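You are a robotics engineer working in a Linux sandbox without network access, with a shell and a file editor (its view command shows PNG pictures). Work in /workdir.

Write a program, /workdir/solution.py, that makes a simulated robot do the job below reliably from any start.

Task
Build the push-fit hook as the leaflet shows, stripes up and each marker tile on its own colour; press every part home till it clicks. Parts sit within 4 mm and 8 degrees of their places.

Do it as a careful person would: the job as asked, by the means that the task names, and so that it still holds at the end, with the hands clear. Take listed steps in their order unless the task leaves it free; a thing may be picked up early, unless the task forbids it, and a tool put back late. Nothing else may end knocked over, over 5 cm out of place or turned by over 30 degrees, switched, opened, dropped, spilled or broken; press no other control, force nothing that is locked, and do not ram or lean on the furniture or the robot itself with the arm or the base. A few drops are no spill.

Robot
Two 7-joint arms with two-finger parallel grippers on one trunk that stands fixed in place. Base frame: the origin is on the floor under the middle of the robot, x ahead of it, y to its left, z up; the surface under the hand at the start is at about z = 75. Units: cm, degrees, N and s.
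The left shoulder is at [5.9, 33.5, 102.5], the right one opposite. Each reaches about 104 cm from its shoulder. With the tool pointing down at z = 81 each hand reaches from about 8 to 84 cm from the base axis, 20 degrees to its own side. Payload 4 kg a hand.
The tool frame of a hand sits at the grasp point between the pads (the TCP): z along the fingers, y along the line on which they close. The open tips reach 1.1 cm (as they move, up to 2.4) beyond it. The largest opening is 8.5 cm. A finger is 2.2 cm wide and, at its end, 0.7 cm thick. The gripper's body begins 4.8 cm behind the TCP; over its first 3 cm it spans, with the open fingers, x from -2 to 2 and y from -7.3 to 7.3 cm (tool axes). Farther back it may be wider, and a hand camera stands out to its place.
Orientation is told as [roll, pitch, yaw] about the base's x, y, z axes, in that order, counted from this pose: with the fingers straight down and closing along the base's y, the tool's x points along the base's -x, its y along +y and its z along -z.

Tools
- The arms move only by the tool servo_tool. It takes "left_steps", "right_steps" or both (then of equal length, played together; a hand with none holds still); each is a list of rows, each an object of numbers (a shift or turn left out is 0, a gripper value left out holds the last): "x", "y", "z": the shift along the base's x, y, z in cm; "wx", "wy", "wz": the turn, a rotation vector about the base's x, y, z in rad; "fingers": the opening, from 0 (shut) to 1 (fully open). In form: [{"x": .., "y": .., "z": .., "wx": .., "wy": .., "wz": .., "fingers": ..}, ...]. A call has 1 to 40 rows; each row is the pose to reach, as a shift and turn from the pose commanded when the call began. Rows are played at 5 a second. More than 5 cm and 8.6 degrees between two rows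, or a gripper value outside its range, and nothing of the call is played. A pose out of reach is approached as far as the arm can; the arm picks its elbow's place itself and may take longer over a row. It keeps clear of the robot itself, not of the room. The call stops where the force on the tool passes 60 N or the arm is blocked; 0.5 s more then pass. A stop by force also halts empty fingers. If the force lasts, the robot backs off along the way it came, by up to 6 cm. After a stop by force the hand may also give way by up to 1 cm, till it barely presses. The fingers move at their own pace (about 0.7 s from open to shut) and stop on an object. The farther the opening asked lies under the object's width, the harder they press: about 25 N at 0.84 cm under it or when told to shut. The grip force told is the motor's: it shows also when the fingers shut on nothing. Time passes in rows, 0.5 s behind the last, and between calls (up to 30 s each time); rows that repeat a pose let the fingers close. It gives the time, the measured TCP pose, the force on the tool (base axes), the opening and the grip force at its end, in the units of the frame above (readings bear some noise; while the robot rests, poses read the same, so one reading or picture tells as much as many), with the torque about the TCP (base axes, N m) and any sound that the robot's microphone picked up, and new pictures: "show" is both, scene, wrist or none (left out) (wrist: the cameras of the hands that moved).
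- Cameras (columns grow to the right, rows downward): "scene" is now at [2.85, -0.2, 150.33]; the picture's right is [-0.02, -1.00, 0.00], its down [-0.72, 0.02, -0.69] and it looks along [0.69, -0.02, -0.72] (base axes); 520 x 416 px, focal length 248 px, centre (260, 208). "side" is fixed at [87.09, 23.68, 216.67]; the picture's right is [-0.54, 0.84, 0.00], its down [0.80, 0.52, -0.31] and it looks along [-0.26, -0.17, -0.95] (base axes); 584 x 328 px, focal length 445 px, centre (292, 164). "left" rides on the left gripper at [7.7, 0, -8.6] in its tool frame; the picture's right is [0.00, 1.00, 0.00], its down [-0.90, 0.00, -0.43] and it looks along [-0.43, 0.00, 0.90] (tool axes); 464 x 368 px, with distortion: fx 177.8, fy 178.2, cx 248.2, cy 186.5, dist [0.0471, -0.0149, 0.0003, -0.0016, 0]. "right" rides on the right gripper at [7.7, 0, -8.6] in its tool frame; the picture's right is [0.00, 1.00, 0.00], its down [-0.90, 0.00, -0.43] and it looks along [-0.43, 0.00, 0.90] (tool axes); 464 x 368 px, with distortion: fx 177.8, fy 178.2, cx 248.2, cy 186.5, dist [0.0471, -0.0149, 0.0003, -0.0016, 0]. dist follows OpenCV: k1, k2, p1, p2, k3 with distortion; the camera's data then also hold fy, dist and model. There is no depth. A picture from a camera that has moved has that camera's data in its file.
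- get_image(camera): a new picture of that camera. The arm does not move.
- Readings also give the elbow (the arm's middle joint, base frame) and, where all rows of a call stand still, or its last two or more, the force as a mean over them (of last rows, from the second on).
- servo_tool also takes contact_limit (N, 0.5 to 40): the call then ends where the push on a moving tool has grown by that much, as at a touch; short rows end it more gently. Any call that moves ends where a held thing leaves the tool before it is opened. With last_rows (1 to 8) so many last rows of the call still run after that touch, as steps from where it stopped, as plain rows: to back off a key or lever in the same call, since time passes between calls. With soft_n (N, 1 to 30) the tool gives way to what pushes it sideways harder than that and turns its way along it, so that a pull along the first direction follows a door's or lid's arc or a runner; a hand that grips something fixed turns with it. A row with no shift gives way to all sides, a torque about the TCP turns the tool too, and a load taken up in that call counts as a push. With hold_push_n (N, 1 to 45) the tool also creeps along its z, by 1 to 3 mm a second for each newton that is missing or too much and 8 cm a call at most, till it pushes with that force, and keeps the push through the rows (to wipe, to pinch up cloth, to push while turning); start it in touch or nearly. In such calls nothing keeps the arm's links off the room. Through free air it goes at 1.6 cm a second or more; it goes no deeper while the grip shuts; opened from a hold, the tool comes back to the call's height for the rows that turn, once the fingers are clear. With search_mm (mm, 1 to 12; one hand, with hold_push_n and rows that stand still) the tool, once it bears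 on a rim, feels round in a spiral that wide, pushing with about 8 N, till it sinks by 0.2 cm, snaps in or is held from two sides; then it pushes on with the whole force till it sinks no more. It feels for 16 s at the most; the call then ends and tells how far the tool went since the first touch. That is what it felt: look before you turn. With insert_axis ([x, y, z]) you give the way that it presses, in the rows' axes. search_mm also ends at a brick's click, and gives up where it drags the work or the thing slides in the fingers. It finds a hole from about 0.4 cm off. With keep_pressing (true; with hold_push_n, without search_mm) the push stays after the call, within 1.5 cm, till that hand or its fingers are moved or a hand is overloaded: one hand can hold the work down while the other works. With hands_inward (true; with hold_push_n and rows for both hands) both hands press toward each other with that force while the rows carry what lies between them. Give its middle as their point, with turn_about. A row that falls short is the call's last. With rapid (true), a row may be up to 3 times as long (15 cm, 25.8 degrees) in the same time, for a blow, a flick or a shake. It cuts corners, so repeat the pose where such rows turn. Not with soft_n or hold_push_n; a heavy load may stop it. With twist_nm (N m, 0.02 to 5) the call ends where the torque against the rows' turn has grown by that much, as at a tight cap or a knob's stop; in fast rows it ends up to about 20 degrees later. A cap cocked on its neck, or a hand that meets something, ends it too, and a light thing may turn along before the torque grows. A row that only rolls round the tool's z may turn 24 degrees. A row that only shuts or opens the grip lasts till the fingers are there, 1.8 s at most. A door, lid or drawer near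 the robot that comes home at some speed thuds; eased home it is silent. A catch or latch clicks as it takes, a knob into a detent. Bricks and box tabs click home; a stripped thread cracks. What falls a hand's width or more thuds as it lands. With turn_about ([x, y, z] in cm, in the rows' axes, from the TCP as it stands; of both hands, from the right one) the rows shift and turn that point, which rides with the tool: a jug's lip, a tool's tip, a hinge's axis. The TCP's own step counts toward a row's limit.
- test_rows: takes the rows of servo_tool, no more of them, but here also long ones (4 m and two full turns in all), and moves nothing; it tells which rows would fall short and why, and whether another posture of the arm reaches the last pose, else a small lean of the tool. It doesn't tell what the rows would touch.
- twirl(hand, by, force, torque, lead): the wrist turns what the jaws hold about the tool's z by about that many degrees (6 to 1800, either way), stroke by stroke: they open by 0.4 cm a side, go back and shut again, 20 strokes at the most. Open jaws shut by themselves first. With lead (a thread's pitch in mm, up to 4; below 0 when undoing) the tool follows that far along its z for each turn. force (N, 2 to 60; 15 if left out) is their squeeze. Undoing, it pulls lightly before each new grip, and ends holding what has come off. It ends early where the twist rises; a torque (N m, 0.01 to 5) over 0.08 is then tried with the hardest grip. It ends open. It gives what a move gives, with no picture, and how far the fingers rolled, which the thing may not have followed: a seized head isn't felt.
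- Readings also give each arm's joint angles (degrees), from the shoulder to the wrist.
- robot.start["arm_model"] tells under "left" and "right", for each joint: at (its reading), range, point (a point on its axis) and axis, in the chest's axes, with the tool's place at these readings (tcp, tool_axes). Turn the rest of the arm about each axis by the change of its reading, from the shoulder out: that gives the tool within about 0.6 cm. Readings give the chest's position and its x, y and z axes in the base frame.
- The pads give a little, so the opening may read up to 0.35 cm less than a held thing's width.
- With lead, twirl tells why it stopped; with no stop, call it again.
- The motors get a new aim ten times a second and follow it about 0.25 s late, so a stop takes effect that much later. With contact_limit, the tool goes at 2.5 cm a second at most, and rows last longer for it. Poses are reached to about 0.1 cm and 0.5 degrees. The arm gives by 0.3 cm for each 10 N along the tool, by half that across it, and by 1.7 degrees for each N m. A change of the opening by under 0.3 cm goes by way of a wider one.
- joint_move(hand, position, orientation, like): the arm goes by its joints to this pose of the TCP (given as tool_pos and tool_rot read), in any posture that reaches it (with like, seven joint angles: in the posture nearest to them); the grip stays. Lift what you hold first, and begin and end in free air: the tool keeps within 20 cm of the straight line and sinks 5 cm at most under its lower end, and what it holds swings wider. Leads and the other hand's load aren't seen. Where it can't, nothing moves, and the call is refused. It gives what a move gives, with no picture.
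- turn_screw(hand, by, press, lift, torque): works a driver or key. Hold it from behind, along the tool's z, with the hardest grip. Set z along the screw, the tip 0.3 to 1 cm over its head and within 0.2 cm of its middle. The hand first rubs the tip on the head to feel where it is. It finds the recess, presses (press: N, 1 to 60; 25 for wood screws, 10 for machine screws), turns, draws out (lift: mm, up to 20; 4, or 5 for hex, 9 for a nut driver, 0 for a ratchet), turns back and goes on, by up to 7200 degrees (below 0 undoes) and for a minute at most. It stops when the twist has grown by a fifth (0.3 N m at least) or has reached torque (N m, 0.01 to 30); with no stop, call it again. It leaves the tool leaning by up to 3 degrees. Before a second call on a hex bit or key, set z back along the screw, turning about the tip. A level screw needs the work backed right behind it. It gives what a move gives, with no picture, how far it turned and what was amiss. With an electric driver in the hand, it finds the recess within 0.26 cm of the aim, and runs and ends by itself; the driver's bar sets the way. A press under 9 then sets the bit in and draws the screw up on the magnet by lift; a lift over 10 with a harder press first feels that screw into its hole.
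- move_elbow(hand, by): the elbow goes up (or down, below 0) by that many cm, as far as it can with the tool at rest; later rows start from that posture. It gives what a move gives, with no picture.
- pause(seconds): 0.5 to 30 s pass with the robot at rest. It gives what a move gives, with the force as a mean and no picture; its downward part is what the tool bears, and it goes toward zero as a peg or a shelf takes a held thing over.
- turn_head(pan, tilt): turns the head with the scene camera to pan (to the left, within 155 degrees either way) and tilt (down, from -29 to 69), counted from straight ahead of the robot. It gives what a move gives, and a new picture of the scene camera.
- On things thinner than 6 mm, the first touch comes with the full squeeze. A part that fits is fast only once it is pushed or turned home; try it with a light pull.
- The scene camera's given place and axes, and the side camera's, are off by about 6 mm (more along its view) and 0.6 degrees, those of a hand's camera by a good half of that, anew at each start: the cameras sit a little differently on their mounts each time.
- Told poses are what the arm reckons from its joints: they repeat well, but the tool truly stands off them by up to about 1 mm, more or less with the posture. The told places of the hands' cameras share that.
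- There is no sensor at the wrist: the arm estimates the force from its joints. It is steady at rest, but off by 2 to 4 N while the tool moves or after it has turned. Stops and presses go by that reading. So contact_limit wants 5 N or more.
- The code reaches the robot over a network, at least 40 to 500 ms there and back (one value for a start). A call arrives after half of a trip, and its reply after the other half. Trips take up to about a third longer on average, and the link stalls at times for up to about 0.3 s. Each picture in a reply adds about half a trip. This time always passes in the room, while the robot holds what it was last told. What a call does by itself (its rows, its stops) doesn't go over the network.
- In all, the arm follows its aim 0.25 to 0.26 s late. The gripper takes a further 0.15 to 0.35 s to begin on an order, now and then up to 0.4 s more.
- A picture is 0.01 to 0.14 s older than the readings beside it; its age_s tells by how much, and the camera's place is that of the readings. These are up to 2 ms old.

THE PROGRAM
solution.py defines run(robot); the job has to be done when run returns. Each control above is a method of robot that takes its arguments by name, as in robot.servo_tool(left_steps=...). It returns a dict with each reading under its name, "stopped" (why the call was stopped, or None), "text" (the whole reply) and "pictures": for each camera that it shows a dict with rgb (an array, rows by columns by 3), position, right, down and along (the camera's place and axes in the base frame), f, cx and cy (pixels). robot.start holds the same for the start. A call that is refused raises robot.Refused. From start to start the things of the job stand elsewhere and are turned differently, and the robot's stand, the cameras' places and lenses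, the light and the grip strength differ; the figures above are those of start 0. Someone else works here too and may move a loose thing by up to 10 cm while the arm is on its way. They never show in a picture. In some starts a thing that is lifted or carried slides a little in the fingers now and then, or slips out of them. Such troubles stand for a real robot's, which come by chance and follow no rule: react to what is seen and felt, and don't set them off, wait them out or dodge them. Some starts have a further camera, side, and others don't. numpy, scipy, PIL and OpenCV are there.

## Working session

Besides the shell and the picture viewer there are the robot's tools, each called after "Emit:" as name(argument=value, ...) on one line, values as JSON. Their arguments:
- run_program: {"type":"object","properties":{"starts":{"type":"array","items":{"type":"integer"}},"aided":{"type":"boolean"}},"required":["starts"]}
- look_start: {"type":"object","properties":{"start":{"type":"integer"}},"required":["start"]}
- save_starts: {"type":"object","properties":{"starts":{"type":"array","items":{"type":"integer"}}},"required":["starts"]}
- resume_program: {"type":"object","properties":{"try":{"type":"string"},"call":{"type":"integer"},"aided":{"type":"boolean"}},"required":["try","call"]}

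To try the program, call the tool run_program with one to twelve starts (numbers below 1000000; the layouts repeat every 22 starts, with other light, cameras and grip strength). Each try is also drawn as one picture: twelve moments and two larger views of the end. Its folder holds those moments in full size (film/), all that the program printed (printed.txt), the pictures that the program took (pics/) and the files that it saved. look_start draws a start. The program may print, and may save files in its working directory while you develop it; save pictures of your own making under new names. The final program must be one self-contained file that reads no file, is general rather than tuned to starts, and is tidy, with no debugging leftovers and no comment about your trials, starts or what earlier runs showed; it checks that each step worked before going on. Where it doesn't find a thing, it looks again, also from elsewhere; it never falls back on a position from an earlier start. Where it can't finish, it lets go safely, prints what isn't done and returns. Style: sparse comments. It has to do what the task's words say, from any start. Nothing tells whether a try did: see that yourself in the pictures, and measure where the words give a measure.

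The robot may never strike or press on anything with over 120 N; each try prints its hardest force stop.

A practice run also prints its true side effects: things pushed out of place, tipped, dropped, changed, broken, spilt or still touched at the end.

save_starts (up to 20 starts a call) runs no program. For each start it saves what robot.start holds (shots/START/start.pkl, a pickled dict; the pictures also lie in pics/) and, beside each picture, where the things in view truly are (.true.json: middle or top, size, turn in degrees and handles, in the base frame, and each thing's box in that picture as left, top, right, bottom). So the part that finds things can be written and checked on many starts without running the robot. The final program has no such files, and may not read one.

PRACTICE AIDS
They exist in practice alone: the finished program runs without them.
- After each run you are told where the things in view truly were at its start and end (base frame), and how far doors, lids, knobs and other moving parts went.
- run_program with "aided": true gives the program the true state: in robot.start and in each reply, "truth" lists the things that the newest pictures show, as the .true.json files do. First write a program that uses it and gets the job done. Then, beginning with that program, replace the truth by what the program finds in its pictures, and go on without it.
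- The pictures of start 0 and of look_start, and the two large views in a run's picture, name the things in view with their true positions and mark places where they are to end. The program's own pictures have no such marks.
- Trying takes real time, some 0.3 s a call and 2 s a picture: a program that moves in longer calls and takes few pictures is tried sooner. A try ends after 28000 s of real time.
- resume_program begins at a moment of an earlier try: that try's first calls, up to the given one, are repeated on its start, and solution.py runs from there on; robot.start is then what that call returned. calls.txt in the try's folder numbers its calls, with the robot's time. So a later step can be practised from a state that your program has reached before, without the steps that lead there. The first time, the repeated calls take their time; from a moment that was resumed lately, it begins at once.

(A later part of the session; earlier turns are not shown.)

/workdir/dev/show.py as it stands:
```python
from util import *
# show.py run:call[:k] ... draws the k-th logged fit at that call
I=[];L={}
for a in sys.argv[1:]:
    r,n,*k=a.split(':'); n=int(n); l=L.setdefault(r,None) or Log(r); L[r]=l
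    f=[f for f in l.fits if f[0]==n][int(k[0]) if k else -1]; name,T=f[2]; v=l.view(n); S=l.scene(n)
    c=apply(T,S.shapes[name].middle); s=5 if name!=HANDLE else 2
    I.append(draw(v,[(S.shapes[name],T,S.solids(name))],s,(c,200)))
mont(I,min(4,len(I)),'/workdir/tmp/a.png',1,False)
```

```bash
cd /workdir && export OMP_NUM_THREADS=1 && python dev/show.py 009_start1:109 009_start1:191 009_start1:236 009_start1:274 && for s in 2 3; do echo "--- $s"; cut -c1-170 runs/009_start$s/out.txt | grep -v "^\[[0-9]* [0-9]*s\] \(sighting\|set down\)"; done
```

```text
--- 2
[24 30s] calibrated left [0.9  0.89 0.87 0.88 0.82] [-0.08  0.04  0.14]
[24 30s] calibrated right [0.84 0.83 0.79] [-0.41 -0.12 -0.24]
[30 56s] inspected grey cap 0.65 (53.4 40.3 76.8 y4 p-0 r0) ERR [ 0.06 -0.1  -0.  ] y1.2 t0/90
[30 56s] ===== orange tube
[30 56s] site (63.0 16.0 76.4 y85 p0 r0)
[38 67s] inspected blue tile 0.88 (43.0 -11.1 76.8 y56 p-0 r-0) ERR [ 0.07 -0.16 -0.  ] y179.4 t0/0
[38 67s] carry blue tile right (43.0 -11.1 78.1 y-34 p-0 r-0) (43.0 3.0 78.1 y-30 p-0 r0)
[42 74s] tracked blue tile 0.82 [0.02 0.07] ERR [ 0.06 -0.15 -0.  ] y-0.5 t0/0
[47 82s] in hand blue tile 0.94 0 [-0.01 -0.02  0.1 ] -0.28 ERR [ 0.12 -0.15 -0.14] y0.3 t0/0
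[59 99s] inspected red tile 0.85 (49.2 -16.2 76.8 y37 p0 r-0) ERR [ 0.02 -0.15 -0.  ] y0.4 t0/0
[59 99s] carry red tile right (49.2 -16.2 78.1 y-53 p-0 r0) (42.5 -27.5 78.1 y-60 p0 r0)
[61 103s] tracked red tile 0.89 [0.04 0.7 ] ERR [-0.01 -0.18 -0.  ] y-0.3 t0/0
[66 111s] in hand red tile 0.95 0 [-0.02  0.04  0.11] -0.16 ERR [ 0.06 -0.21 -0.09] y-0.2 t0/0
[70 118s] carry handle right (55.7 -20.4 78.0 y-111 p15 r0) (62.5 10.6 78.0 y-95 p15 r0)
[74 124s] tracked handle 0.94 [0.08 0.14] ERR [-0.01 -0.09 -0.  ] y-0.3 t0/0
[79 133s] in hand handle 0.97 0 [-0.17  0.07  0.17] -0.44 ERR [ 0.03 -0.1  -0.09] y-0.0 t1/1
[83 142s] carry orange tube left (65.1 40.9 78.1 y-177 p-0 r-0) (61.6 -0.4 77.7 y-95 p0 r0)
[89 157s] tracked orange tube 0.80 [0.15 0.1 ] ERR [-0.11 -0.06 -0.  ] y-0.0 t0/90
[94 167s] in hand orange tube 0.81 0 [-0.01  0.07  0.06] -0.01 ERR [ 0.07 -0.11 -0.01] y-0.4 t0/90
[98 174s] join left (62.7 12.2 77.7 y-95 p0 r0) (61.1 -5.2 77.7 y85 p-0 r0)
[102 180s] tracked handle 0.92 [0.05 0.14] ERR [ 0.07 -0.13  0.  ] y0.1 t0/0
[107 192s] tracked orange tube 0.79 [0.1  0.07] ERR [ 0.04 -0.2  -0.  ] y0.1 t0/90
[107 192s] tracked handle 0.61 [0.17 0.42] ERR [-0.01 -0.19 -0.  ] y-0.3 t0/0
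[110 197s] gripped 0.54 [ 0.03 -0.07 -0.  ] ERR [-0.04 -0.08 -0.  ] y-0.0 t0/90
[112 200s] advance 1.80 0.57 False 0.35 -0.62
[113 202s]   * servo_tool None snap
[113 202s] advance 1.57 -0.11 True -6.17 3.78
[114 203s] advance -1.70 -0.09 True 6.46 -6.48
[118 209s] tracked handle 0.74 [0.02 0.2 ] ERR [ 0.02 -0.2  -0.  ] y-0.3 t0/0
[118 209s] tracked orange tube 0.82 [0.07 0.41] ERR [-0.04 -0.16 -0.  ] y0.1 t0/90
[118 209s] ===== red tee
[118 209s] carry red tee right (68.0 -30.5 78.1 y-180 p0 r0) (60.9 -7.6 77.7 y-95 p-0 r0)
[124 224s] tracked red tee 0.69 [0.03 0.37] ERR [-0.04 -0.11 -0.  ] y-0.3 t0/90
[129 234s] in hand red tee 0.70 0 [-0.11  0.06  0.05] -0.08 ERR [ 0.01 -0.14 -0.05] y0.3 t0/90
[131 239s]   * servo_tool stopped in row 15 (right hand): the force on the tool changed by as much as was asked; the commanded pose now lies on the row's line, as far alo
[133 242s] join left (62.7 12.1 77.7 y-95 p0 r0) (60.7 -9.9 77.7 y-95 p-0 r0)
[138 252s] tracked handle 0.91 [0.18 0.43] ERR [ 0.1  -0.04 -0.  ] y0.1 t0/0
[143 261s] tracked red tee 0.69 [0.06 0.09] ERR [ 0.04 -0.14  0.  ] y-0.4 t0/90
[143 261s] tracked handle 0.85 [0.21 0.56] ERR [ 0.12 -0.16 -0.  ] y-0.4 t0/0
[146 266s] gripped 0.59 [ 0.07 -0.1  -0.  ] ERR [-0.04 -0.12 -0.  ] y0.5 t0/90
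[148 269s] advance 1.80 0.56 False -1.71 -0.10
[149 270s]   * servo_tool None snap
[149 270s] advance 1.56 -0.02 True -8.93 6.55
[150 272s] advance -1.70 -0.04 True 4.27 -2.12
[154 277s] tracked handle 0.82 [0.08 0.22] ERR [ 0.08 -0.09 -0.  ] y-0.1 t0/0
[154 277s] tracked red tee 0.16 [0.02 0.07] ERR [ 0.06 -0.16 -0.  ] y-0.2 t0/90
[154 277s] SETBACK red tee the red tee is not where it was
[179 324s] inspected red tee 0.34 (61.4 -4.0 76.4 y85 p-0 r-0) ERR [ 0.02 -0.68 -0.  ] y-0.1 t0/90
[185 347s] inspected red tee 0.34 (61.5 -4.0 76.4 y85 p0 r-0) ERR [ 0.03 -0.74 -0.  ] y-0.4 t0/90
[191 364s] inspected red tee 0.36 (61.1 -8.1 76.4 y-101 p0 r-90) ERR [ 0.59 -2.24 -0.7 ] y173.6 t90/90
[197 381s] inspected red tee 0.33 (61.1 -8.1 76.4 y-95 p0 r-0) ERR [-0.11 -2.17 -0.  ] y179.8 t0/90
[197 381s] ===== red tee
[197 381s] SETBACK red tee the red tee was not found
[234 445s] inspected red tee 0.36 (61.1 -8.1 76.4 y41 p0 r90) ERR [-0.82 -2.11 -0.7 ] y-43.7 t90/90
[240 462s] inspected red tee 0.48 (61.1 -8.1 76.4 y85 p0 r-0) ERR [-0.11 -2.18 -1.43] y-0.2 t180/90
[240 462s] ===== red tee
[240 462s] carry red tee right (61.1 -7.7 78.0 y85 p-30 r-0) (48.8 11.2 79.3 y135 p60 r0)
[245 486s] tracked red tee 0.38 [0.25 0.13] ERR [-0.17 -1.94 -1.43] y-0.1 t180/90
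[245 486s] SETBACK red tee the red tee is not where it was
[282 546s] inspected red tee 0.47 (61.0 -8.1 76.4 y85 p1 r-0) ERR [-0.14 -2.19 -1.44] y-0.1 t179/90
[288 568s] inspected red tee 0.47 (61.1 -8.1 76.4 y85 p0 r-1) ERR [-0.12 -2.19 -1.42] y-0.2 t179/90
[288 568s] ===== red tee
[288 568s] carry red tee right (61.0 -8.1 77.7 y-95 p45 r1) (48.5 11.5 79.7 y-45 p-45 r-0)
[293 591s] tracked red tee 0.52 [0.17 0.17] ERR [-0.12 -2.02 -1.42] y-0.0 t179/90
[298 602s] in hand red tee 0.47 1 [-0.4   0.01  0.46] 22.45 ERR [ 2.23 -2.3   0.47] y-0.0 t113/74
[299 603s]   * servo_tool None pop, pop
[300 604s]   * servo_tool stopped in row 1 (right hand): the force on the tool changed by as much as was asked; the commanded pose now lies on the row's line, as far alon
[311 623s] inspected red tee 0.59 (48.0 12.0 76.4 y135 p0 r-0) ERR [ 0.09 -0.09 -0.  ] y-0.5 t0/90
[317 639s] inspected red tee 0.60 (48.0 12.0 76.4 y135 p0 r0) ERR [ 0.1  -0.09 -0.  ] y-0.5 t0/90
[317 639s] carry red tee right (48.9 11.1 77.7 y-45 p0 r-0) (61.2 -7.5 77.7 y-95 p-0 r0)
[322 661s] tracked red tee 0.24 [0.19 4.93] ERR [ 0.09  0.01 -0.  ] y-5.4 t0/90
[322 661s] SETBACK red tee the red tee is not where it was
--- 3
[23 37s] calibrated left [0.82 0.78 0.8  0.78 0.77] [0.28 0.13 0.13]
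[23 37s] calibrated right [0.78 0.75 0.76] [0.23 0.09 0.15]
[31 57s] inspected blue tile 0.62 (43.1 -54.9 76.4 y-110 p-48 r1) ERR [-0.07  0.03  0.02] y89.9 t48/48
[37 84s] inspected grey cap 0.63 (52.0 34.7 76.8 y-18 p-0 r0) ERR [-0.16 -0.11  0.  ] y0.6 t0/90
[37 84s] ===== orange tube
[37 84s] site (39.0 13.0 76.4 y120 p0 r0)
[45 106s] inspected green tile 0.78 (40.9 -15.4 76.8 y65 p0 r-0) ERR [-0.11  0.03  0.  ] y-0.3 t0/0
[45 106s] carry green tile left (40.9 -15.4 78.1 y-25 p-0 r0) (37.0 -5.5 78.1 y-30 p0 r0)
[51 120s] tracked green tile 0.78 [0.07 0.07] ERR [-0.18  0.04  0.  ] y-0.4 t0/0
[56 129s] in hand green tile 0.90 3 [-0.15 -0.01  0.26] 0.47 ERR [-0.02 -0.05 -0.19] y0.2 t0/0
[67 146s] inspected red tile 0.86 (48.6 -26.5 76.8 y71 p0 r-0) ERR [-0.09 -0.03  0.  ] y-89.5 t0/0
[67 146s] carry red tile right (48.9 -26.6 78.1 y-19 p15 r0) (37.3 -36.7 78.1 y-30 p15 r0)
[69 152s] tracked red tile 0.84 [0.03 0.06] ERR [-0.07 -0.06  0.  ] y0.5 t0/0
[74 162s] in hand red tile 0.84 0 [-0.08 -0.01  0.25] 2.41 ERR [ 0.03 -0.04 -0.12] y-0.2 t2/2
[78 172s] carry handle left (48.3 4.9 77.7 y35 p-0 r0) (41.5 8.7 77.7 y120 p-0 r0)
[82 179s] tracked handle 0.84 [0.05 0.05] ERR [-0.12 -0.04 -0.  ] y-0.4 t0/0
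[87 191s] in hand handle 0.81 2 [-0.18  0.11  0.04] -1.03 ERR [-0.25  0.03 -0.07] y-0.3 t1/0
[89 196s]   * servo_tool stopped in row 10 (left hand): the force on the tool changed by as much as was asked; the commanded pose now lies on the row's line, as far along
[91 200s] carry orange tube left (58.2 32.6 78.4 y-19 p-15 r0) (49.9 -5.8 78.0 y120 p-15 r0)
[95 213s] tracked orange tube 0.71 [0.01 0.16] ERR [-0.1  -0.03  0.  ] y0.1 t0/90
[100 226s] in hand orange tube 0.73 0 [-0.16  0.08  0.07] -0.33 ERR [-0.22 -0.04 -0.1 ] y-0.2 t1/90
[104 235s] join left (40.3 10.8 77.7 y120 p-0 r0) (49.9 -5.8 78.0 y120 p-15 r0)
[108 245s] tracked handle 0.89 [0.14 0.05] ERR [-0.13 -0.05 -0.  ] y-0.1 t0/0
[114 267s] tracked orange tube 0.70 [0.12 0.1 ] ERR [-0.12  0.03 -0.  ] y0.1 t0/90
[114 267s] tracked handle 0.45 [0.34 0.67] ERR [ 0.14 -0.24 -0.  ] y-0.4 t0/0
[117 273s] gripped 0.65 [0.12 0.09 0.  ] ERR [-0.15  0.03 -0.  ] y0.1 t0/90
[119 277s] advance 1.80 0.60 False -1.10 1.96
[120 279s]   * servo_tool None snap
[120 279s] advance 1.60 -0.38 True -5.26 6.75
[121 281s] advance -1.70 -0.38 True 7.52 -3.05
[125 287s] tracked handle 0.55 [0.16 0.13] ERR [-0.05 -0.14 -0.  ] y-0.4 t0/0
[125 287s] tracked orange tube 0.80 [0.15 0.03] ERR [-0.06 -0.05 -0.  ] y-0.4 t0/90
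[125 287s] ===== red tee
[125 287s] carry red tee right (60.6 -35.4 78.1 y-180 p0 r0) (52.3 -9.6 77.7 y-59 p0 r-0)
[131 303s] tracked red tee 0.65 [0.03 0.09] ERR [-0.09 -0.    0.  ] y0.0 t0/90
[136 316s] in hand red tee 0.69 0 [-0.01 -0.03  0.06] 0.60 ERR [-0.01 -0.09 -0.1 ] y0.5 t1/90
[138 323s]   * servo_tool stopped in row 15 (right hand): the force on the tool changed by as much as was asked; the commanded pose now lies on the row's line, as far alo
[140 326s] join left (41.0 9.4 77.7 y121 p-0 r0) (52.3 -9.6 77.7 y121 p-0 r0)
[145 338s] tracked handle 0.87 [0.17 0.28] ERR [-0.19 -0.05 -0.  ] y-0.6 t0/0
[150 355s] tracked red tee 0.73 [0.19 0.4 ] ERR [-0.06  0.01 -0.  ] y0.2 t0/90
[150 355s] tracked handle 0.55 [0.17 0.36] ERR [-0.07 -0.2  -0.  ] y-0.3 t0/0
[153 361s] gripped 0.50 [0.13 0.07 0.  ] ERR [-0.18  0.07  0.  ] y-0.0 t0/90
[155 365s] advance 1.80 0.57 False 0.95 -0.22
[156 367s]   * servo_tool None snap
[156 367s] advance 1.57 -0.27 True -6.23 3.53
[157 369s]   * servo_tool None pop
[157 369s] advance -1.70 0.69 True 0.77 0.74
[158 371s] advance -2.11 2.85 False -0.43 -1.58
[158 371s] SETBACK red tee the joint did not click home
[186 435s] inspected red tee 0.42 (50.4 -6.7 76.4 y121 p0 r-0) ERR [-0.08 -0.01  0.  ] y-0.3 t0/90
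[192 462s] inspected red tee 0.42 (50.5 -6.7 76.4 y121 p0 r-0) ERR [-0.05  0.01 -0.  ] y-0.3 t0/90
[192 462s] ===== red tee
[192 462s] join left (40.8 9.6 77.7 y120 p-0 r0) (52.3 -9.8 77.7 y121 p-0 r-0)
[195 483s] tracked handle 0.68 [0.12 0.02] ERR [-0.11 -0.1  -0.  ] y0.5 t0/0
[201 504s] tracked red tee 0.60 [0.02 0.03] ERR [-0.07  0.   -0.  ] y-0.3 t0/90
[201 504s] tracked handle 0.41 [0.29 0.58] ERR [ 0.16 -0.24 -0.  ] y0.1 t0/0
[204 510s] gripped 0.60 [0.05 0.03 0.  ] ERR [-0.05 -0.01  0.  ] y0.8 t0/90
[206 515s]   * servo_tool stopped in row 5 (right hand): the force on the tool changed by as much as was asked; the commanded pose now lies on the row's line, as far alon
[206 515s] advance 1.80 1.61 False 1.03 -1.34
[208 518s] advance 1.80 0.83 False 1.76 -1.43
[209 520s] advance 1.83 -0.34 False -5.27 3.69
[210 522s] advance 0.70 -0.36 False -8.32 11.19
[211 524s] advance 0.70 -0.37 False -14.93 11.28
[212 525s] advance 0.70 -0.40 False -19.23 16.03
[213 527s] advance 0.70 -0.42 False -26.14 21.57
[214 530s] advance -4.50 0.70 False 1.28 -1.48
[215 532s] advance -2.10 2.85 False 0.58 -0.76
[215 532s] SETBACK red tee the joint did not click home
[256 616s] inspected red tee 0.49 (50.2 -6.6 76.4 y121 p0 r0) ERR [-0.08 -0.03 -0.  ] y-0.2 t0/90
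[262 641s] inspected red tee 0.49 (50.2 -6.6 76.4 y121 p0 r0) ERR [-0.08 -0.04 -0.  ] y-0.0 t0/90
[270 664s] inspected handle 0.65 (38.7 13.0 76.4 y120 p0 r-0) ERR [-0.07 -0.   -0.  ] y-0.6 t0/0
[270 664s] ===== red tee
[270 664s] join left (40.6 9.8 77.7 y120 p-0 r-0) (52.1 -9.7 77.7 y121 p-0 r0)
[275 678s] tracked handle 0.64 [0.06 0.37] ERR [-0.13 -0.07 -0.  ] y-0.9 t0/0
[280 691s] tracked red tee 0.61 [0.02 0.14] ERR [-0.09 -0.04 -0.  ] y0.1 t0/90
[280 691s] tracked handle 0.40 [0.6  0.95] ERR [ 0.21 -0.6  -0.  ] y1.0 t0/0
[283 697s] gripped 0.59 [0.04 0.07 0.  ] ERR [-0.15  0.03  0.  ] y-0.2 t0/90
[285 701s] advance 1.80 0.51 False -2.40 0.41
[286 703s] advance 1.51 -0.57 False -4.87 2.08
[287 705s] advance 0.70 -0.72 False -8.23 7.63
[288 706s] advance 0.70 -0.72 False -14.42 8.85
[289 708s] advance 0.70 -0.71 False -17.92 12.33
[290 710s] advance 0.70 -0.78 False -22.98 16.72
[291 713s] advance -4.50 0.71 False -0.62 0.21
[292 715s] advance -2.09 2.82 False 0.32 -1.97
[292 715s] SETBACK red tee the joint did not click home
[333 798s] inspected red tee 0.49 (50.4 -6.8 76.4 y121 p0 r0) ERR [-0.01 -0.05 -0.  ] y-0.1 t0/90
[339 823s] inspected red tee 0.49 (50.4 -6.8 76.4 y121 p0 r0) ERR [-0.01 -0.03 -0.  ] y-0.1 t0/90
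[347 845s] inspected handle 0.64 (38.6 13.0 76.4 y121 p-0 r0) ERR [-0.08 -0.02 -0.  ] y0.9 t0/0
[347 845s] ===== red tee
[347 845s] carry red tee right (51.1 -7.9 77.7 y-59 p0 r-0) (50.7 -7.3 77.7 y-59 p-0 r-0)
[351 855s] tracked red tee 0.21 [0.24 5.42] ERR [ 0.09  0.03 -0.  ] y-5.5 t0/90
[351 855s] SETBACK red tee the red tee is not where it was
```

View /workdir/tmp/a.png

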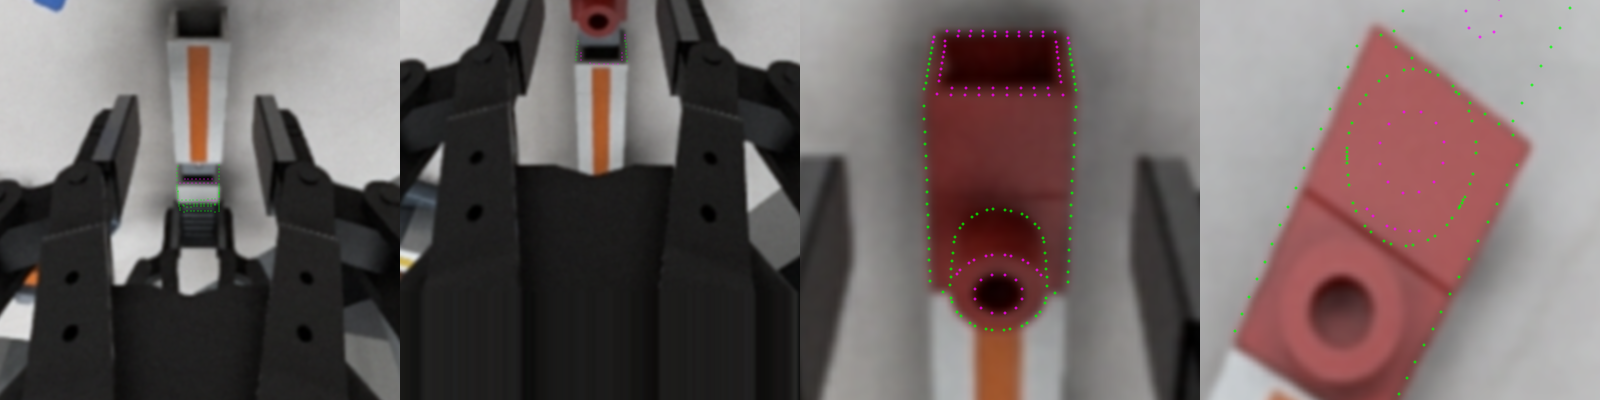

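```bash
cd /workdir && for s in 9 21; do echo "--- $s"; cut -c1-170 runs/009_start$s/out.txt | grep -v "^\[[0-9]* [0-9]*s\] \(sighting\)" | awk '/SETBACK red tee the red tee is not/ && !d {d=1; print; next} !d || /SETBACK|REFUSED|carry|\*/'; done; echo --- 15; grep -v "tracked\|advance" runs/009_start15/out.txt | cut -c1-150 | head -24
```

```text
--- 9
[23 26s] calibrated left [0.85 0.85 0.8  0.8  0.8 ] [ 0.37  0.16 -0.21]
[23 26s] calibrated right [0.81 0.8  0.78] [ 0.33  0.23 -0.28]
[31 42s] inspected green tile 0.83 (55.7 -15.9 76.8 y36 p0 r-0) ERR [-0.03  0.09  0.  ] y90.5 t0/0
[37 60s] inspected grey cap 0.61 (59.6 42.0 76.8 y-5 p-0 r-0) ERR [ 0.02  0.04 -0.  ] y1.1 t0/90
[37 60s] ===== orange tube
[37 60s] site (63.0 17.0 76.4 y90 p0 r0)
[43 76s] inspected green tile 0.83 (55.7 -15.9 76.8 y36 p0 r-0) ERR [-0.02  0.1   0.  ] y90.6 t0/0
[43 76s] carry green tile right (55.7 -15.9 78.1 y-54 p-0 r0) (48.5 2.5 78.1 y-30 p-0 r0)
[47 83s] tracked green tile 0.80 [0.02 0.32] ERR [-0.01  0.09  0.  ] y0.9 t0/0
[52 91s] in hand green tile 0.89 0 [-0.02  0.05  0.05] 0.09 ERR [ 0.05  0.14 -0.01] y-0.3 t0/0
[54 95s] set down 0.09
[56 98s] carry handle left (58.8 -0.2 77.7 y124 p-0 r0) (63.0 12.0 77.7 y90 p-0 r0)
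[62 112s] tracked handle 0.88 [0.05 0.39] ERR [-0.03  0.06 -0.  ] y-0.1 t0/0
[67 120s] in hand handle 0.92 0 [-0.05  0.06 -0.08] -0.33 ERR [-0.07  0.1   0.01] y0.0 t1/0
[69 124s] set down 0.18
[71 126s] carry orange tube left (71.4 40.8 78.1 y174 p-0 r-0) (63.0 0.5 77.7 y-90 p0 r0)
[75 132s] tracked orange tube 0.80 [0.13 0.01] ERR [-0.13  0.07 -0.  ] y0.1 t0/90
[80 142s] in hand orange tube 0.83 0 [ 0.05 -0.02  0.01] 1.01 ERR [-0.04 -0.04 -0.01] y0.1 t1/90
[82 146s] set down 0.22
[84 149s] join left (63.0 13.2 77.7 y-90 p0 r0) (63.0 -4.3 77.7 y90 p-0 r0)
[88 155s] tracked handle 0.89 [0.08 0.11] ERR [-0.01  0.08 -0.  ] y0.1 t0/0
[93 172s] tracked orange tube 0.82 [0.17 0.04] ERR [-0.03  0.11 -0.  ] y0.0 t0/90
[93 172s] tracked handle 0.62 [0.23 0.16] ERR [-0.1   0.28 -0.  ] y0.3 t0/0
[96 176s] gripped 0.56 [ 0.02 -0.01  0.  ] ERR [-0.01  0.1   0.  ] y1.1 t0/90
[98 178s] advance 1.80 0.59 False 2.12 0.30
[99 180s]   * servo_tool None snap
[99 180s] advance 1.59 0.19 True -8.19 6.50
[100 182s] advance -1.70 0.19 True 5.60 -1.89
[104 186s] tracked handle 0.82 [0.05 0.37] ERR [-0.11  0.25  0.  ] y-0.1 t0/0
[104 186s] tracked orange tube 0.83 [0.14 0.15] ERR [-0.02  0.05 -0.  ] y0.0 t0/90
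[104 186s] ===== red tee
[104 186s] carry red tee right (70.7 -30.3 78.1 y-180 p0 r0) (62.9 -8.7 77.7 y-90 p0 r-0)
[110 200s] tracked red tee 0.00 [0.14 0.84] ERR [-0.04  6.14 -0.  ] y22.0 t0/90
[110 200s] SETBACK red tee the red tee is not where it was
[140 260s] carry red tee right (70.8 -35.7 78.1 y159 p-0 r-0) (63.0 -8.9 77.7 y-90 p0 r-0)
[149 276s]   * servo_tool stopped in row 4 (right hand): the force on the tool changed by as much as was asked; the commanded pose now lies on the row's line, as far alon
[164 297s] REFUSED joint_move it found no way there; nothing moved
[165 300s] SETBACK red tee the right hand stopped 6.2 cm and 145 degrees short of its goal
[260 450s] carry red tee right (62.9 -4.9 79.0 y-90 p9 r-0) (49.5 13.0 78.9 y-45 p-30 r-0)
[283 485s] carry red tee right (50.6 11.9 78.7 y-45 p45 r-0) (49.3 11.8 79.2 y45 p-45 r-0)
[305 529s] carry red tee left (51.0 13.6 78.5 y-135 p-45 r0) (63.0 -6.4 77.8 y90 p45 r-0)
[333 587s]   * servo_tool None snap
[338 593s] SETBACK red tee the red tee is not where it was
[382 670s] SETBACK red tee the red tee was not found
--- 21
[25 46s] calibrated left [0.88 0.87 0.86 0.85 0.81] [0.   0.26 0.07]
[25 46s] calibrated right [0.82 0.81 0.78] [ 0.27 -0.34  0.83]
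[33 66s] inspected green tile 0.81 (46.8 -60.5 76.8 y5 p0 r-0) ERR [-0.09  0.02  0.  ] y-89.5 t0/0
[39 87s] inspected grey cap 0.59 (54.9 33.2 76.8 y2 p-0 r0) ERR [-0.08  0.05 -0.  ] y0.2 t0/90
[39 87s] ===== orange tube
[39 87s] site (65.0 9.0 76.4 y80 p0 r0)
[47 109s] inspected red tile 0.88 (44.9 -18.7 76.8 y7 p0 r0) ERR [-0.07  0.01 -0.  ] y0.5 t0/0
[47 109s] carry red tile right (44.9 -18.7 78.1 y7 p-0 r0) (48.0 -3.0 78.1 y-0 p-0 r0)
[49 113s] tracked red tile 0.87 [0.02 0.31] ERR [-0.08 -0.   -0.  ] y0.2 t0/0
[51 119s] SETBACK orange tube the right fingers are 0.0 cm apart instead of 2.8
[76 158s] inspected orange tube 0.82 (70.4 33.7 76.8 y2 p0 r0) ERR [-0.15  0.02 -0.  ] y-0.2 t0/90
[83 170s] inspected red tile 0.07 (48.5 -17.7 79.2 y-87 p-23 r8) ERR [-4.09  1.16  2.68] y-102.8 t24/48
[89 187s] inspected red tile 0.81 (52.2 -18.7 76.5 y-74 p0 r48) ERR [-0.1   0.03  0.1 ] y-90.2 t48/48
[89 187s] ===== orange tube
[89 187s] site (66.0 9.0 76.4 y80 p0 r0)
[95 197s] inspected red tile 0.84 (52.2 -18.7 76.5 y-74 p-0 r48) ERR [-0.1   0.02  0.1 ] y-90.3 t48/48
[95 197s] carry red tile left (51.7 -18.8 78.0 y16 p-18 r0) (53.4 -3.3 78.2 y60 p30 r0)
[101 212s] tracked red tile 0.86 [0.03 0.  ] ERR [-0.12 -0.    0.1 ] y-0.3 t48/48
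[106 222s] in hand red tile 0.75 2 [-1.56 -0.01  1.36] -14.46 ERR [ 0.37  0.56 -1.87] y-0.1 t14/0
[108 226s] set down 0.03
[110 229s] carry handle right (60.0 -33.1 78.0 y180 p-0 r0) (64.9 2.9 78.0 y80 p-0 r0)
[115 242s] tracked handle 0.88 [0.04 0.1 ] ERR [-0.1   0.01  0.  ] y0.1 t0/0
[120 255s] in hand handle 0.81 0 [ 0.02  0.04 -0.1 ] -0.87 ERR [-0.11  0.08 -0.08] y-0.1 t1/0
[122 261s] set down 0.21
[124 265s] carry orange tube left (66.7 33.6 78.1 y-178 p0 r-0) (63.1 -7.2 77.7 y-100 p0 r0)
[129 281s] tracked orange tube 0.82 [0.13 0.07] ERR [-0.29  0.01 -0.  ] y-0.1 t0/90
[134 292s] in hand orange tube 0.84 0 [ 0.11 -0.04 -0.02] 0.60 ERR [-0.03 -0.13  0.04] y-0.3 t1/90
[136 298s]   * servo_tool stopped in row 12 (left hand): the force on the tool changed by as much as was asked; the commanded pose now lies on the row's line, as far alon
[136 298s] set down 0.19
[138 301s] join left (65.3 5.3 77.7 y-100 p0 r0) (62.3 -12.0 77.7 y80 p-0 r0)
[142 308s] tracked handle 0.90 [0.1  0.01] ERR [-0.07  0.09 -0.  ] y0.0 t0/0
[147 320s] tracked orange tube 0.79 [0.12 0.28] ERR [-0.14 -0.03  0.  ] y0.3 t0/90
[147 320s] tracked handle 0.76 [0.27 0.66] ERR [-0.18  0.15  0.  ] y0.7 t0/0
[150 325s] gripped 0.67 [-0.01 -0.01 -0.  ] ERR [-0.07 -0.02 -0.  ] y0.1 t0/90
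[152 329s] advance 1.80 0.56 False -0.92 -0.30
[153 331s]   * servo_tool None snap
[153 331s] advance 1.56 0.10 True -7.44 6.00
[154 333s] advance -1.70 0.10 True 4.87 -1.22
[158 339s] tracked handle 0.85 [0.05 0.17] ERR [-0.13  0.06 -0.  ] y0.5 t0/0
[158 339s] tracked orange tube 0.84 [0.1  0.26] ERR [-0.12  0.01  0.  ] y0.2 t0/90
[158 339s] ===== red tee
[158 339s] carry red tee right (67.9 -40.3 78.1 y179 p0 r-0) (62.0 -14.2 77.7 y-100 p-0 r-0)
[164 357s] tracked red tee 0.70 [0.01 0.82] ERR [-0.13  0.03  0.  ] y0.0 t0/90
[169 368s] in hand red tee 0.69 0 [-0.01 -0.05  0.09] 0.78 ERR [-0.07 -0.11 -0.05] y0.5 t1/90
[171 374s] set down 0.14
[173 378s] join left (65.3 5.4 77.7 y-100 p0 r0) (61.6 -16.5 77.7 y-100 p-0 r-0)
[178 390s] tracked handle 0.90 [0.11 0.22] ERR [-0.05  0.02 -0.  ] y0.3 t0/0
[183 401s] tracked red tee 0.71 [0.13 0.03] ERR [-0.06  0.02  0.  ] y0.5 t0/90
[183 401s] tracked handle 0.87 [0.08 0.04] ERR [-0.13  0.02 -0.  ] y0.3 t0/0
[186 407s] gripped 0.61 [-0.    0.05 -0.  ] ERR [-0.1  -0.03 -0.  ] y-0.2 t0/90
[188 411s] advance 1.80 0.57 False -0.02 -0.62
[189 413s]   * servo_tool None snap
[189 413s] advance 1.57 0.06 True -9.42 4.72
[190 415s] advance -1.70 0.08 True 4.89 -2.74
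[194 420s] tracked handle 0.85 [0.03 0.15] ERR [-0.15 -0.   -0.  ] y0.5 t0/0
[194 420s] tracked red tee 0.15 [0.02 0.17] ERR [-0.06 -0.01 -0.  ] y0.3 t0/90
[194 420s] SETBACK red tee the red tee is not where it was
[245 563s] SETBACK red tee the red tee was not found
[281 626s] carry red tee right (61.9 -14.4 78.0 y80 p-30 r1) (43.8 2.7 79.3 y135 p60 r0)
[286 653s] SETBACK red tee the red tee is not where it was
[328 747s] carry red tee right (61.8 -14.8 77.7 y-100 p45 r-1) (44.0 2.5 79.7 y-45 p-45 r-0)
[340 790s]   * servo_tool stopped in row 3 (right hand): the force on the tool changed by as much as was asked; the commanded pose now lies on the row's line, as far alon
[357 832s] carry red tee right (45.3 2.8 77.7 y141 p-0 r-0) (62.0 -14.2 77.7 y80 p-0 r-0)
[369 872s]   * servo_tool stopped in row 12 (right hand): the force on the tool changed by as much as was asked; the commanded pose now lies on the row's line, as far alo
[376 891s] SETBACK red tee the handle is not where it was
--- 15
[23 27s] calibrated left [0.79 0.81 0.77 0.76 0.76] [ 0.01  0.12 -0.17]
[23 27s] calibrated right [0.77 0.76 0.73] [ 0.35 -0.2   0.03]
[23 27s] sighting blue tile 0.67 (52.5 -23.8 76.8 y30 p0 r0) ERR [ 0.07 -0.03  0.  ] y0.4 t0/0
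[23 27s] sighting green tile 0.61 (62.2 -60.7 76.4 y-93 p-0 r90) ERR [ 0.1   0.08 -0.  ] y-0.9 t90/90
[31 44s] inspected green tile 0.64 (62.2 -60.7 76.4 y46 p0 r90) ERR [ 0.1   0.06 -0.  ] y138.1 t90/90
[31 44s] sighting red tile 0.77 (49.5 -45.3 76.8 y76 p-0 r-0) ERR [0.14 0.03 0.  ] y-179.1 t0/0
[31 44s] sighting handle 0.70 (58.8 -7.1 76.4 y-73 p-0 r0) ERR [ 0.09  0.02 -0.  ] y0.5 t0/0
[31 44s] sighting black elbow 0.71 (64.9 -53.6 76.8 y-0 p0 r-0) ERR [ 0.07 -0.02 -0.  ] y-0.1 t0/90
[31 44s] sighting grey cap 0.49 (59.6 29.4 76.8 y4 p0 r0) ERR [ 0.06 -0.03  0.  ] y0.4 t0/90
[37 60s] inspected grey cap 0.54 (59.6 29.3 76.8 y5 p-0 r0) ERR [ 0.08 -0.05  0.  ] y1.1 t0/90
[37 60s] ===== orange tube
[37 60s] site (49.0 12.0 76.4 y120 p0 r0)
[45 79s] inspected blue tile 0.82 (52.4 -23.8 76.8 y30 p0 r-0) ERR [ 0.05 -0.01  0.  ] y-0.0 t0/0
[45 79s] carry blue tile right (52.4 -23.8 78.1 y-60 p-0 r0) (46.5 -37.0 78.1 y-60 p0 r0)
[54 94s] in hand blue tile 0.90 0 [-0.09  0.08  0.21] -0.12 ERR [ 0.2  -0.04 -0.14] y0.1 t0/1
[56 98s] set down 0.06
[58 101s] carry handle right (57.3 -2.4 77.7 y-73 p-0 r0) (51.5 7.7 77.7 y120 p-0 r0)
[67 120s] in hand handle 0.78 1 [-0.05 -0.06  0.64] -0.57 ERR [-0.04  0.13 -0.08] y-0.4 t1/0
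[69 123s] set down 0.06
[71 126s] carry orange tube left (71.3 30.3 78.1 y5 p0 r0) (57.2 -2.3 77.7 y120 p-0 r0)
[80 146s] in hand orange tube 0.63 2 [-0.27 -0.1   0.61] -8.34 ERR [-0.11  0.35 -0.71] y-0.1 t9/90
[82 150s] set down 0.04
[84 153s] join left (50.3 9.8 77.7 y120 p-0 r0) (59.9 -6.8 78.0 y120 p-15 r0)
[96 174s] gripped 0.63 [-0.02  0.03 -0.  ] ERR [ 0.13 -0.06 -0.  ] y-0.7 t0/90
```

```bash
cd /workdir && export OMP_NUM_THREADS=1 && python dev/show.py 009_start21:106 009_start15:80 009_start15:67 009_start3:56 && grep -n "^14[3-9] \|^16[0-6] " runs/009_start9/raw.txt | cut -c1-700; sed -n '/^\[110/,/^\[166/p' runs/009_start9/out.txt | cut -c1-170
```

```text
143:143 servo_tool {'right_steps': (3, {'x': -0.05, 'y': -0.02, 'z': -4.92, 'wx': -0.0, 'wy': 0.0, 'wz': -0.0}), 'contact_limit': 8} => clock: 266.4 | left_tool_pos: [51.98, 42.0, 101.95] | left_tool_rot: [0.2, 0.2, 90.0] | left_wrist_force: [-1.5, -0.9, -0.3] | left_wrist_torque: [0.22, -0.07, 0.0] | left_gripper_width: 8.51 | left_gripper_force: 0.1 | left_joint angles: [-34.0, 27.7, -36.3, 80.9, 16.2, 77.0, 87.1] | left_elbow: [21.61, 44.29, 139.9] | right_tool_pos: [70.74, -35.75, 78.17] | right_tool_rot: [-0.2, 0.0, 158.9] | right_wrist_force: [-1.6, 1.1, -1.4] | right_wrist_torque: [-0.14, -0.27, 0.11] | right_gripper_width: 4.37 | right_gripper_force: 0.1 | right_joint angles: [-8.9, 
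144:144 servo_tool {'right_steps': (2, {'fingers': 0.0})} => clock: 267.8 | left_tool_pos: [51.98, 42.0, 101.95] | left_tool_rot: [0.2, 0.2, 90.0] | left_wrist_force: [-1.3, -1.0, -0.6] | left_mean force: [-1.39, -0.74, -0.39] | left_wrist_torque: [0.22, -0.1, -0.02] | left_gripper_width: 8.51 | left_gripper_force: 0.0 | left_joint angles: [-34.0, 27.7, -36.3, 80.9, 16.2, 77.0, 87.1] | left_elbow: [21.61, 44.29, 139.9] | right_tool_pos: [70.74, -35.75, 78.18] | right_tool_rot: [-0.2, 0.0, 158.9] | right_wrist_force: [-2.6, -0.1, -1.7] | right_mean force: [-2.08, 0.39, -1.76] | right_wrist_torque: [0.0, -0.4, 0.12] | right_gripper_width: 2.81 | right_gripper_force: 31.4 | right_joint angles: 
145:145 servo_tool {'right_steps': (5, {'x': 0.0, 'y': 0.0, 'z': 6.14, 'wx': 0.0, 'wy': 0.0, 'wz': 0.0})} => clock: 269.4 | left_tool_pos: [51.98, 42.0, 101.95] | left_tool_rot: [0.2, 0.2, 90.0] | left_wrist_force: [-1.2, -0.9, -0.1] | left_wrist_torque: [0.21, -0.13, 0.04] | left_gripper_width: 8.51 | left_gripper_force: 0.0 | left_joint angles: [-34.0, 27.7, -36.3, 80.9, 16.2, 77.0, 87.1] | left_elbow: [21.61, 44.29, 139.9] | right_tool_pos: [70.75, -35.73, 84.31] | right_tool_rot: [-0.2, 0.0, 158.9] | right_wrist_force: [-0.6, 1.5, -2.4] | right_wrist_torque: [-0.23, -0.14, 0.0] | right_gripper_width: 2.85 | right_gripper_force: 30.8 | right_joint angles: [-8.7, 57.7, -16.0, 52.4, 14.0, 7
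146:146 servo_tool {'right_steps': (17, {'x': -7.78, 'y': 26.84, 'z': 0.01, 'wx': -0.0, 'wy': -0.0, 'wz': 1.94})} => clock: 273.3 | left_tool_pos: [51.98, 42.01, 101.95] | left_tool_rot: [0.2, 0.2, 90.0] | left_wrist_force: [-0.8, -0.5, -0.2] | left_wrist_torque: [-0.05, -0.14, 0.04] | left_gripper_width: 8.51 | left_gripper_force: 0.0 | left_joint angles: [-34.0, 27.7, -36.3, 80.9, 16.2, 77.0, 87.1] | left_elbow: [21.61, 44.29, 139.9] | right_tool_pos: [62.94, -8.89, 84.32] | right_tool_rot: [0.2, 0.0, -90.7] | right_wrist_force: [0.4, 1.3, -2.0] | right_wrist_torque: [-0.3, 0.01, 0.12] | right_gripper_width: 2.81 | right_gripper_force: 30.6 | right_joint angles: [6.6, 58.1, -39.7, 61.5, 35
147:147 get_image {'camera': 'right'} => 
148:148 servo_tool {'right_steps': (2, {'x': 0.03, 'y': 0.0, 'z': 0.0, 'wx': 0.0, 'wy': 0.0, 'wz': 0.01})} => clock: 274.6 | left_tool_pos: [51.98, 42.0, 101.95] | left_tool_rot: [0.2, 0.2, 90.0] | left_wrist_force: [-0.9, -0.4, 0.0] | left_wrist_torque: [-0.1, -0.22, 0.09] | left_gripper_width: 8.51 | left_gripper_force: 0.0 | left_joint angles: [-34.0, 27.7, -36.3, 80.9, 16.2, 77.0, 87.1] | left_elbow: [21.61, 44.29, 139.9] | right_tool_pos: [62.94, -8.91, 84.31] | right_tool_rot: [0.2, 0.0, -90.2] | right_wrist_force: [0.4, 2.1, -0.2] | right_wrist_torque: [-0.45, 0.04, 0.19] | right_gripper_width: 2.81 | right_gripper_force: 30.8 | right_joint angles: [6.5, 58.1, -39.7, 61.6, 35.2, 71.1,
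149:149 servo_tool {'right_steps': (15, {'x': 0.03, 'y': 0.02, 'z': -6.74, 'wx': 0.0, 'wy': 0.0, 'wz': 0.0}), 'contact_limit': 7} => clock: 276.0 | left_tool_pos: [51.98, 42.0, 101.95] | left_tool_rot: [0.2, 0.2, 90.0] | left_wrist_force: [-0.9, -0.5, -0.2] | left_wrist_torque: [-0.1, -0.29, 0.16] | left_gripper_width: 8.51 | left_gripper_force: 0.1 | left_joint angles: [-34.0, 27.7, -36.3, 80.9, 16.2, 77.0, 87.1] | left_elbow: [21.61, 44.29, 139.9] | right_tool_pos: [63.08, -8.84, 83.6] | right_tool_rot: [0.1, -0.1, -89.7] | right_wrist_force: [-2.0, -0.7, -0.6] | right_wrist_torque: [-0.04, -0.19, 0.0] | right_gripper_width: 2.81 | right_gripper_force: 31.0 | right_joint angles: [6.7, 58.8
160:160 get_image {'camera': 'left'} => 
161:161 servo_tool {'left_steps': (3, {'x': 0.0, 'y': 0.01, 'z': -5.06, 'wx': 0.0, 'wy': 0.0, 'wz': 0.0}), 'contact_limit': 8} => clock: 294.6 | left_tool_pos: [63.0, 13.3, 77.72] | left_tool_rot: [-0.2, 0.0, 89.8] | left_wrist_force: [0.3, 0.2, 0.8] | left_wrist_torque: [-0.11, -0.18, -0.03] | left_gripper_width: 4.37 | left_gripper_force: 0.1 | left_joint angles: [6.1, 58.4, -27.5, 69.2, 27.6, 58.5, 53.7] | left_elbow: [41.58, 29.79, 124.79] | right_tool_pos: [62.98, -15.59, 86.12] | right_tool_rot: [0.3, 0.0, -90.1] | right_wrist_force: [-2.2, -0.3, -3.4] | right_wrist_torque: [-0.05, -0.32, -0.18] | right_gripper_width: 8.51 | right_gripper_force: 0.0 | right_joint angles: [-1.1, 54.1, -
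162:162 servo_tool {'left_steps': (2, {'fingers': 0.0})} => clock: 296.2 | left_tool_pos: [63.01, 13.29, 77.76] | left_tool_rot: [-0.2, 0.0, 89.8] | left_wrist_force: [-0.1, 0.1, 1.1] | left_mean force: [0.01, 0.17, 0.82] | left_wrist_torque: [-0.04, -0.11, 0.03] | left_gripper_width: 2.81 | left_gripper_force: 30.7 | left_joint angles: [6.1, 58.4, -27.6, 69.1, 27.6, 58.6, 53.7] | left_elbow: [41.58, 29.79, 124.79] | right_tool_pos: [62.98, -15.6, 86.12] | right_tool_rot: [0.3, 0.0, -90.1] | right_wrist_force: [-1.3, 0.2, -3.2] | right_mean force: [-1.53, 0.07, -2.94] | right_wrist_torque: [-0.14, -0.2, -0.18] | right_gripper_width: 8.51 | right_gripper_force: 0.0 | right_joint angles: [-1.1
163:163 servo_tool {'right_steps': (3, {'x': 0.0, 'y': 0.0, 'z': 5.88, 'wx': 0.0, 'wy': 0.0, 'wz': 0.0})} => clock: 297.4 | left_tool_pos: [63.0, 13.3, 77.76] | left_tool_rot: [-0.2, 0.0, 89.8] | left_wrist_force: [0.6, -0.2, 1.2] | left_wrist_torque: [-0.06, -0.13, 0.0] | left_gripper_width: 2.81 | left_gripper_force: 30.9 | left_joint angles: [6.1, 58.4, -27.6, 69.1, 27.6, 58.6, 53.7] | left_elbow: [41.58, 29.79, 124.79] | right_tool_pos: [62.99, -15.59, 91.96] | right_tool_rot: [0.3, 0.0, -90.1] | right_wrist_force: [-2.1, 0.9, -3.2] | right_wrist_torque: [-0.3, -0.36, -0.09] | right_gripper_width: 8.51 | right_gripper_force: 0.1 | right_joint angles: [-0.8, 50.7, -41.2, 62.2, 31.7, 77.1,
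164:165 servo_tool {'right_steps': (34, {'x': -8.57, 'y': 2.63, 'z': 0.04, 'wx': -0.0, 'wy': 2.94, 'wz': 1.1})} => clock: 300.4 | left_tool_pos: [63.0, 13.29, 77.76] | left_tool_rot: [-0.2, 0.0, 89.8] | left_wrist_force: [0.2, -0.8, 1.0] | left_wrist_torque: [-0.07, -0.17, -0.03] | left_gripper_width: 2.81 | left_gripper_force: 31.1 | left_joint angles: [6.1, 58.4, -27.5, 69.1, 27.6, 58.6, 53.7] | left_elbow: [41.58, 29.79, 124.79] | right_tool_pos: [60.4, -14.77, 91.99] | right_tool_rot: [35.7, -22.8, -151.5] | right_wrist_force: [-2.6, 0.0, -0.2] | right_wrist_torque: [-0.12, -0.03, 0.02] | right_gripper_width: 8.51 | right_gripper_force: 0.1 | right_joint angles: [30.8, 60.9, -13.9, 45.1,
165:166 servo_tool {'left_steps': (2, {'fingers': 0.52})} => clock: 301.7 | left_tool_pos: [63.0, 13.29, 77.75] | left_tool_rot: [-0.2, 0.0, 89.8] | left_wrist_force: [0.3, -0.7, 0.8] | left_mean force: [0.25, -0.67, 0.76] | left_wrist_torque: [-0.11, -0.15, -0.07] | left_gripper_width: 4.4 | left_gripper_force: 0.1 | left_joint angles: [6.1, 58.4, -27.5, 69.2, 27.6, 58.6, 53.7] | left_elbow: [41.58, 29.79, 124.79] | right_tool_pos: [60.41, -14.78, 92.0] | right_tool_rot: [35.7, -22.8, -151.4] | right_wrist_force: [-1.9, 0.7, 1.5] | right_mean force: [-1.96, 0.41, 0.87] | right_wrist_torque: [-0.08, 0.09, -0.03] | right_gripper_width: 8.51 | right_gripper_force: 0.0 | right_joint angles: [30
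[110 200s] tracked red tee 0.00 [0.14 0.84] ERR [-0.04  6.14 -0.  ] y22.0 t0/90
[110 200s] SETBACK red tee the red tee is not where it was
[134 244s] inspected red tee 0.10 (72.1 -33.5 77.3 y65 p27 r-4) ERR [-1.39  1.8  -0.18] y86.9 t28/90
[134 244s] sighting red tee 0.67 (74.2 -37.0 76.8 y-20 p0 r0) ERR [0.05 0.19 0.  ] y1.6 t0/90
[140 260s] inspected red tee 0.71 (74.1 -37.0 76.8 y-21 p-0 r0) ERR [0.02 0.16 0.  ] y0.6 t0/90
[140 260s] ===== red tee
[140 260s] carry red tee right (70.8 -35.7 78.1 y159 p-0 r-0) (63.0 -8.9 77.7 y-90 p0 r-0)
[142 264s] tracked red tee 0.70 [0.02 0.07] ERR [-0.    0.17  0.  ] y0.6 t0/90
[147 273s] in hand red tee 0.38 2 [-1.8   0.02 -0.39] 28.45 ERR [ 0.07 -1.08  4.08] y0.3 t28/12
[149 276s]   * servo_tool stopped in row 4 (right hand): the force on the tool changed by as much as was asked; the commanded pose now lies on the row's line, as far alon
[149 276s] set down 6.04
[157 284s] inspected red tee 0.74 (62.9 -5.5 76.9 y90 p-41 r-0) ERR [-0.04  0.11 -0.03] y-0.1 t139/50
[157 284s] join left (63.0 13.2 77.7 y90 p-0 r0) (62.9 -2.0 78.3 y90 p41 r-0)
[160 292s] tracked handle 0.90 [0.03 0.07] ERR [-0.08  0.13 -0.  ] y-0.1 t0/0
[164 297s] REFUSED joint_move it found no way there; nothing moved
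[165 300s] SETBACK red tee the right hand stopped 6.2 cm and 145 degrees short of its goal
[206 353s] inspected red tee 0.74 (62.8 -5.7 76.9 y90 p-39 r0) ERR [-0.06  0.17 -0.  ] y0.2 t141/51
[214 364s] inspected green elbow 0.11 (70.3 -39.7 76.8 y-108 p-0 r0) ERR [-1.57 -3.71 -0.  ] y-118.5 t0/90
[214 364s] sighting green elbow 0.75 (74.7 -36.0 76.8 y10 p-0 r-0) ERR [0.05 0.13 0.  ] y-0.4 t0/90
[222 382s] inspected green elbow 0.68 (74.7 -35.9 76.8 y10 p0 r-0) ERR [0.02 0.14 0.  ] y-0.1 t0/90
[228 388s] inspected blue tee 0.12 (60.4 -27.4 76.8 y-107 p0 r-0) ERR [-1.02 -1.29 -0.  ] y-116.5 t0/90
[228 388s] sighting blue tee 0.73 (63.1 -24.5 76.8 y10 p0 r-0) ERR [-0.04  0.14  0.  ] y0.4 t0/90
[234 404s] inspected blue tee 0.68 (63.1 -24.5 76.8 y10 p0 r-0) ERR [-0.02  0.14  0.  ] y0.3 t0/90
[240 410s] inspected red tile 0.35 (55.0 -39.5 76.5 y-140 p-3 r44) ERR [-0.12 -0.42 -0.49] y-163.5 t44/27
[240 410s] sighting red tile 0.69 (55.0 -39.3 77.2 y-65 p0 r24) ERR [-0.13  0.24  0.06] y-88.9 t24/27
[246 424s] inspected red tile 0.76 (55.1 -39.3 77.2 y-66 p0 r24) ERR [-0.11  0.22  0.06] y-89.5 t24/27
[252 431s] inspected black elbow 0.23 (61.1 -38.4 76.8 y-169 p0 r-0) ERR [-1.54 -2.46 -0.  ] y-179.4 t0/90
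[252 431s] sighting black elbow 0.68 (65.4 -37.6 76.8 y10 p0 r0) ERR [-0.01  0.1  -0.  ] y-0.3 t0/90
[260 450s] inspected black elbow 0.70 (65.4 -37.6 76.8 y10 p-0 r-0) ERR [-0.04  0.12  0.  ] y0.2 t0/90
[260 450s] ===== red tee
[260 450s] carry red tee right (62.9 -4.9 79.0 y-90 p9 r-0) (49.5 13.0 78.9 y-45 p-30 r-0)
[265 460s] tracked red tee 0.78 [0.03 0.11] ERR [-0.08  0.15 -0.  ] y0.1 t141/51
[270 468s] in hand red tee 0.81 1 [-0.14  0.03 -0.02] -3.00 ERR [-0.01  0.08 -0.09] y-0.3 t177/93
[272 472s] set down 0.12
[283 485s] inspected red tee 0.83 (50.9 11.6 77.8 y135 p0 r0) ERR [-0.07  0.16  0.  ] y-0.1 t180/90
[283 485s] carry red tee right (50.6 11.9 78.7 y-45 p45 r-0) (49.3 11.8 79.2 y45 p-45 r-0)
[287 497s] tracked red tee 0.82 [0.03 0.05] ERR [-0.06  0.13  0.  ] y0.0 t180/90
[292 508s] in hand red tee 0.91 0 [0.01 0.08 0.  ] 1.70 ERR [-0.04  0.15  0.01] y0.0 t91/180
[294 512s] set down 0.22
[305 529s] inspected red tee 0.67 (50.1 12.6 79.6 y-135 p90 r0) ERR [-0.02  0.09 -0.02] y0.4 t90/180
[305 529s] carry red tee left (51.0 13.6 78.5 y-135 p-45 r0) (63.0 -6.4 77.8 y90 p45 r-0)
[309 539s] tracked red tee 0.75 [0.14 0.96] ERR [ 0.09  0.17 -0.02] y-0.6 t90/180
[314 550s] in hand red tee 0.83 1 [-0.19  0.05 -0.09] -0.67 ERR [-0.06  0.14  0.03] y0.4 t1/90
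[316 554s] set down 0.24
[318 556s] join left (63.0 13.3 77.7 y90 p-0 r0) (63.0 -8.9 77.7 y90 p-0 r-0)
[322 562s] tracked handle 0.90 [0.05 0.07] ERR [-0.02  0.06 -0.  ] y0.1 t0/0
[327 578s] tracked red tee 0.77 [0.13 0.06] ERR [-0.05  0.08 -0.  ] y0.0 t0/90
[327 578s] tracked handle 0.74 [0.27 0.17] ERR [-0.03 -0.08 -0.  ] y0.3 t0/0
[330 582s] gripped 0.65 [0.04 0.05 0.  ] ERR [-0.01  0.1   0.  ] y0.9 t0/90
[332 585s] advance 1.80 0.59 False -1.20 0.70
[333 587s]   * servo_tool None snap
[333 587s] advance 1.59 -0.19 True -4.19 4.70
[334 588s] advance -1.70 -0.18 True 7.30 -3.00
[338 593s] tracked handle 0.82 [0.32 0.15] ERR [-0.01  0.24  0.  ] y0.5 t0/0
[338 593s] tracked red tee 0.24 [0.11 0.23] ERR [ 0.02  0.12 -0.  ] y0.7 t0/90
[338 593s] SETBACK red tee the red tee is not where it was
[376 652s] inspected red tee 0.37 (63.0 -3.0 76.4 y91 p0 r-0) ERR [ 0.01 -0.43  0.  ] y0.6 t0/90
[376 652s] sighting red tee 0.38 (63.0 -7.1 76.4 y-90 p0 r-0) ERR [-0.   -1.87  0.  ] y-179.9 t0/90
[382 670s] inspected red tee 0.32 (63.0 -7.1 76.4 y-90 p-0 r0) ERR [ 0.03 -1.9   0.  ] y-179.5 t0/90
[382 670s] ===== red tee
[382 670s] SETBACK red tee the red tee was not found
```

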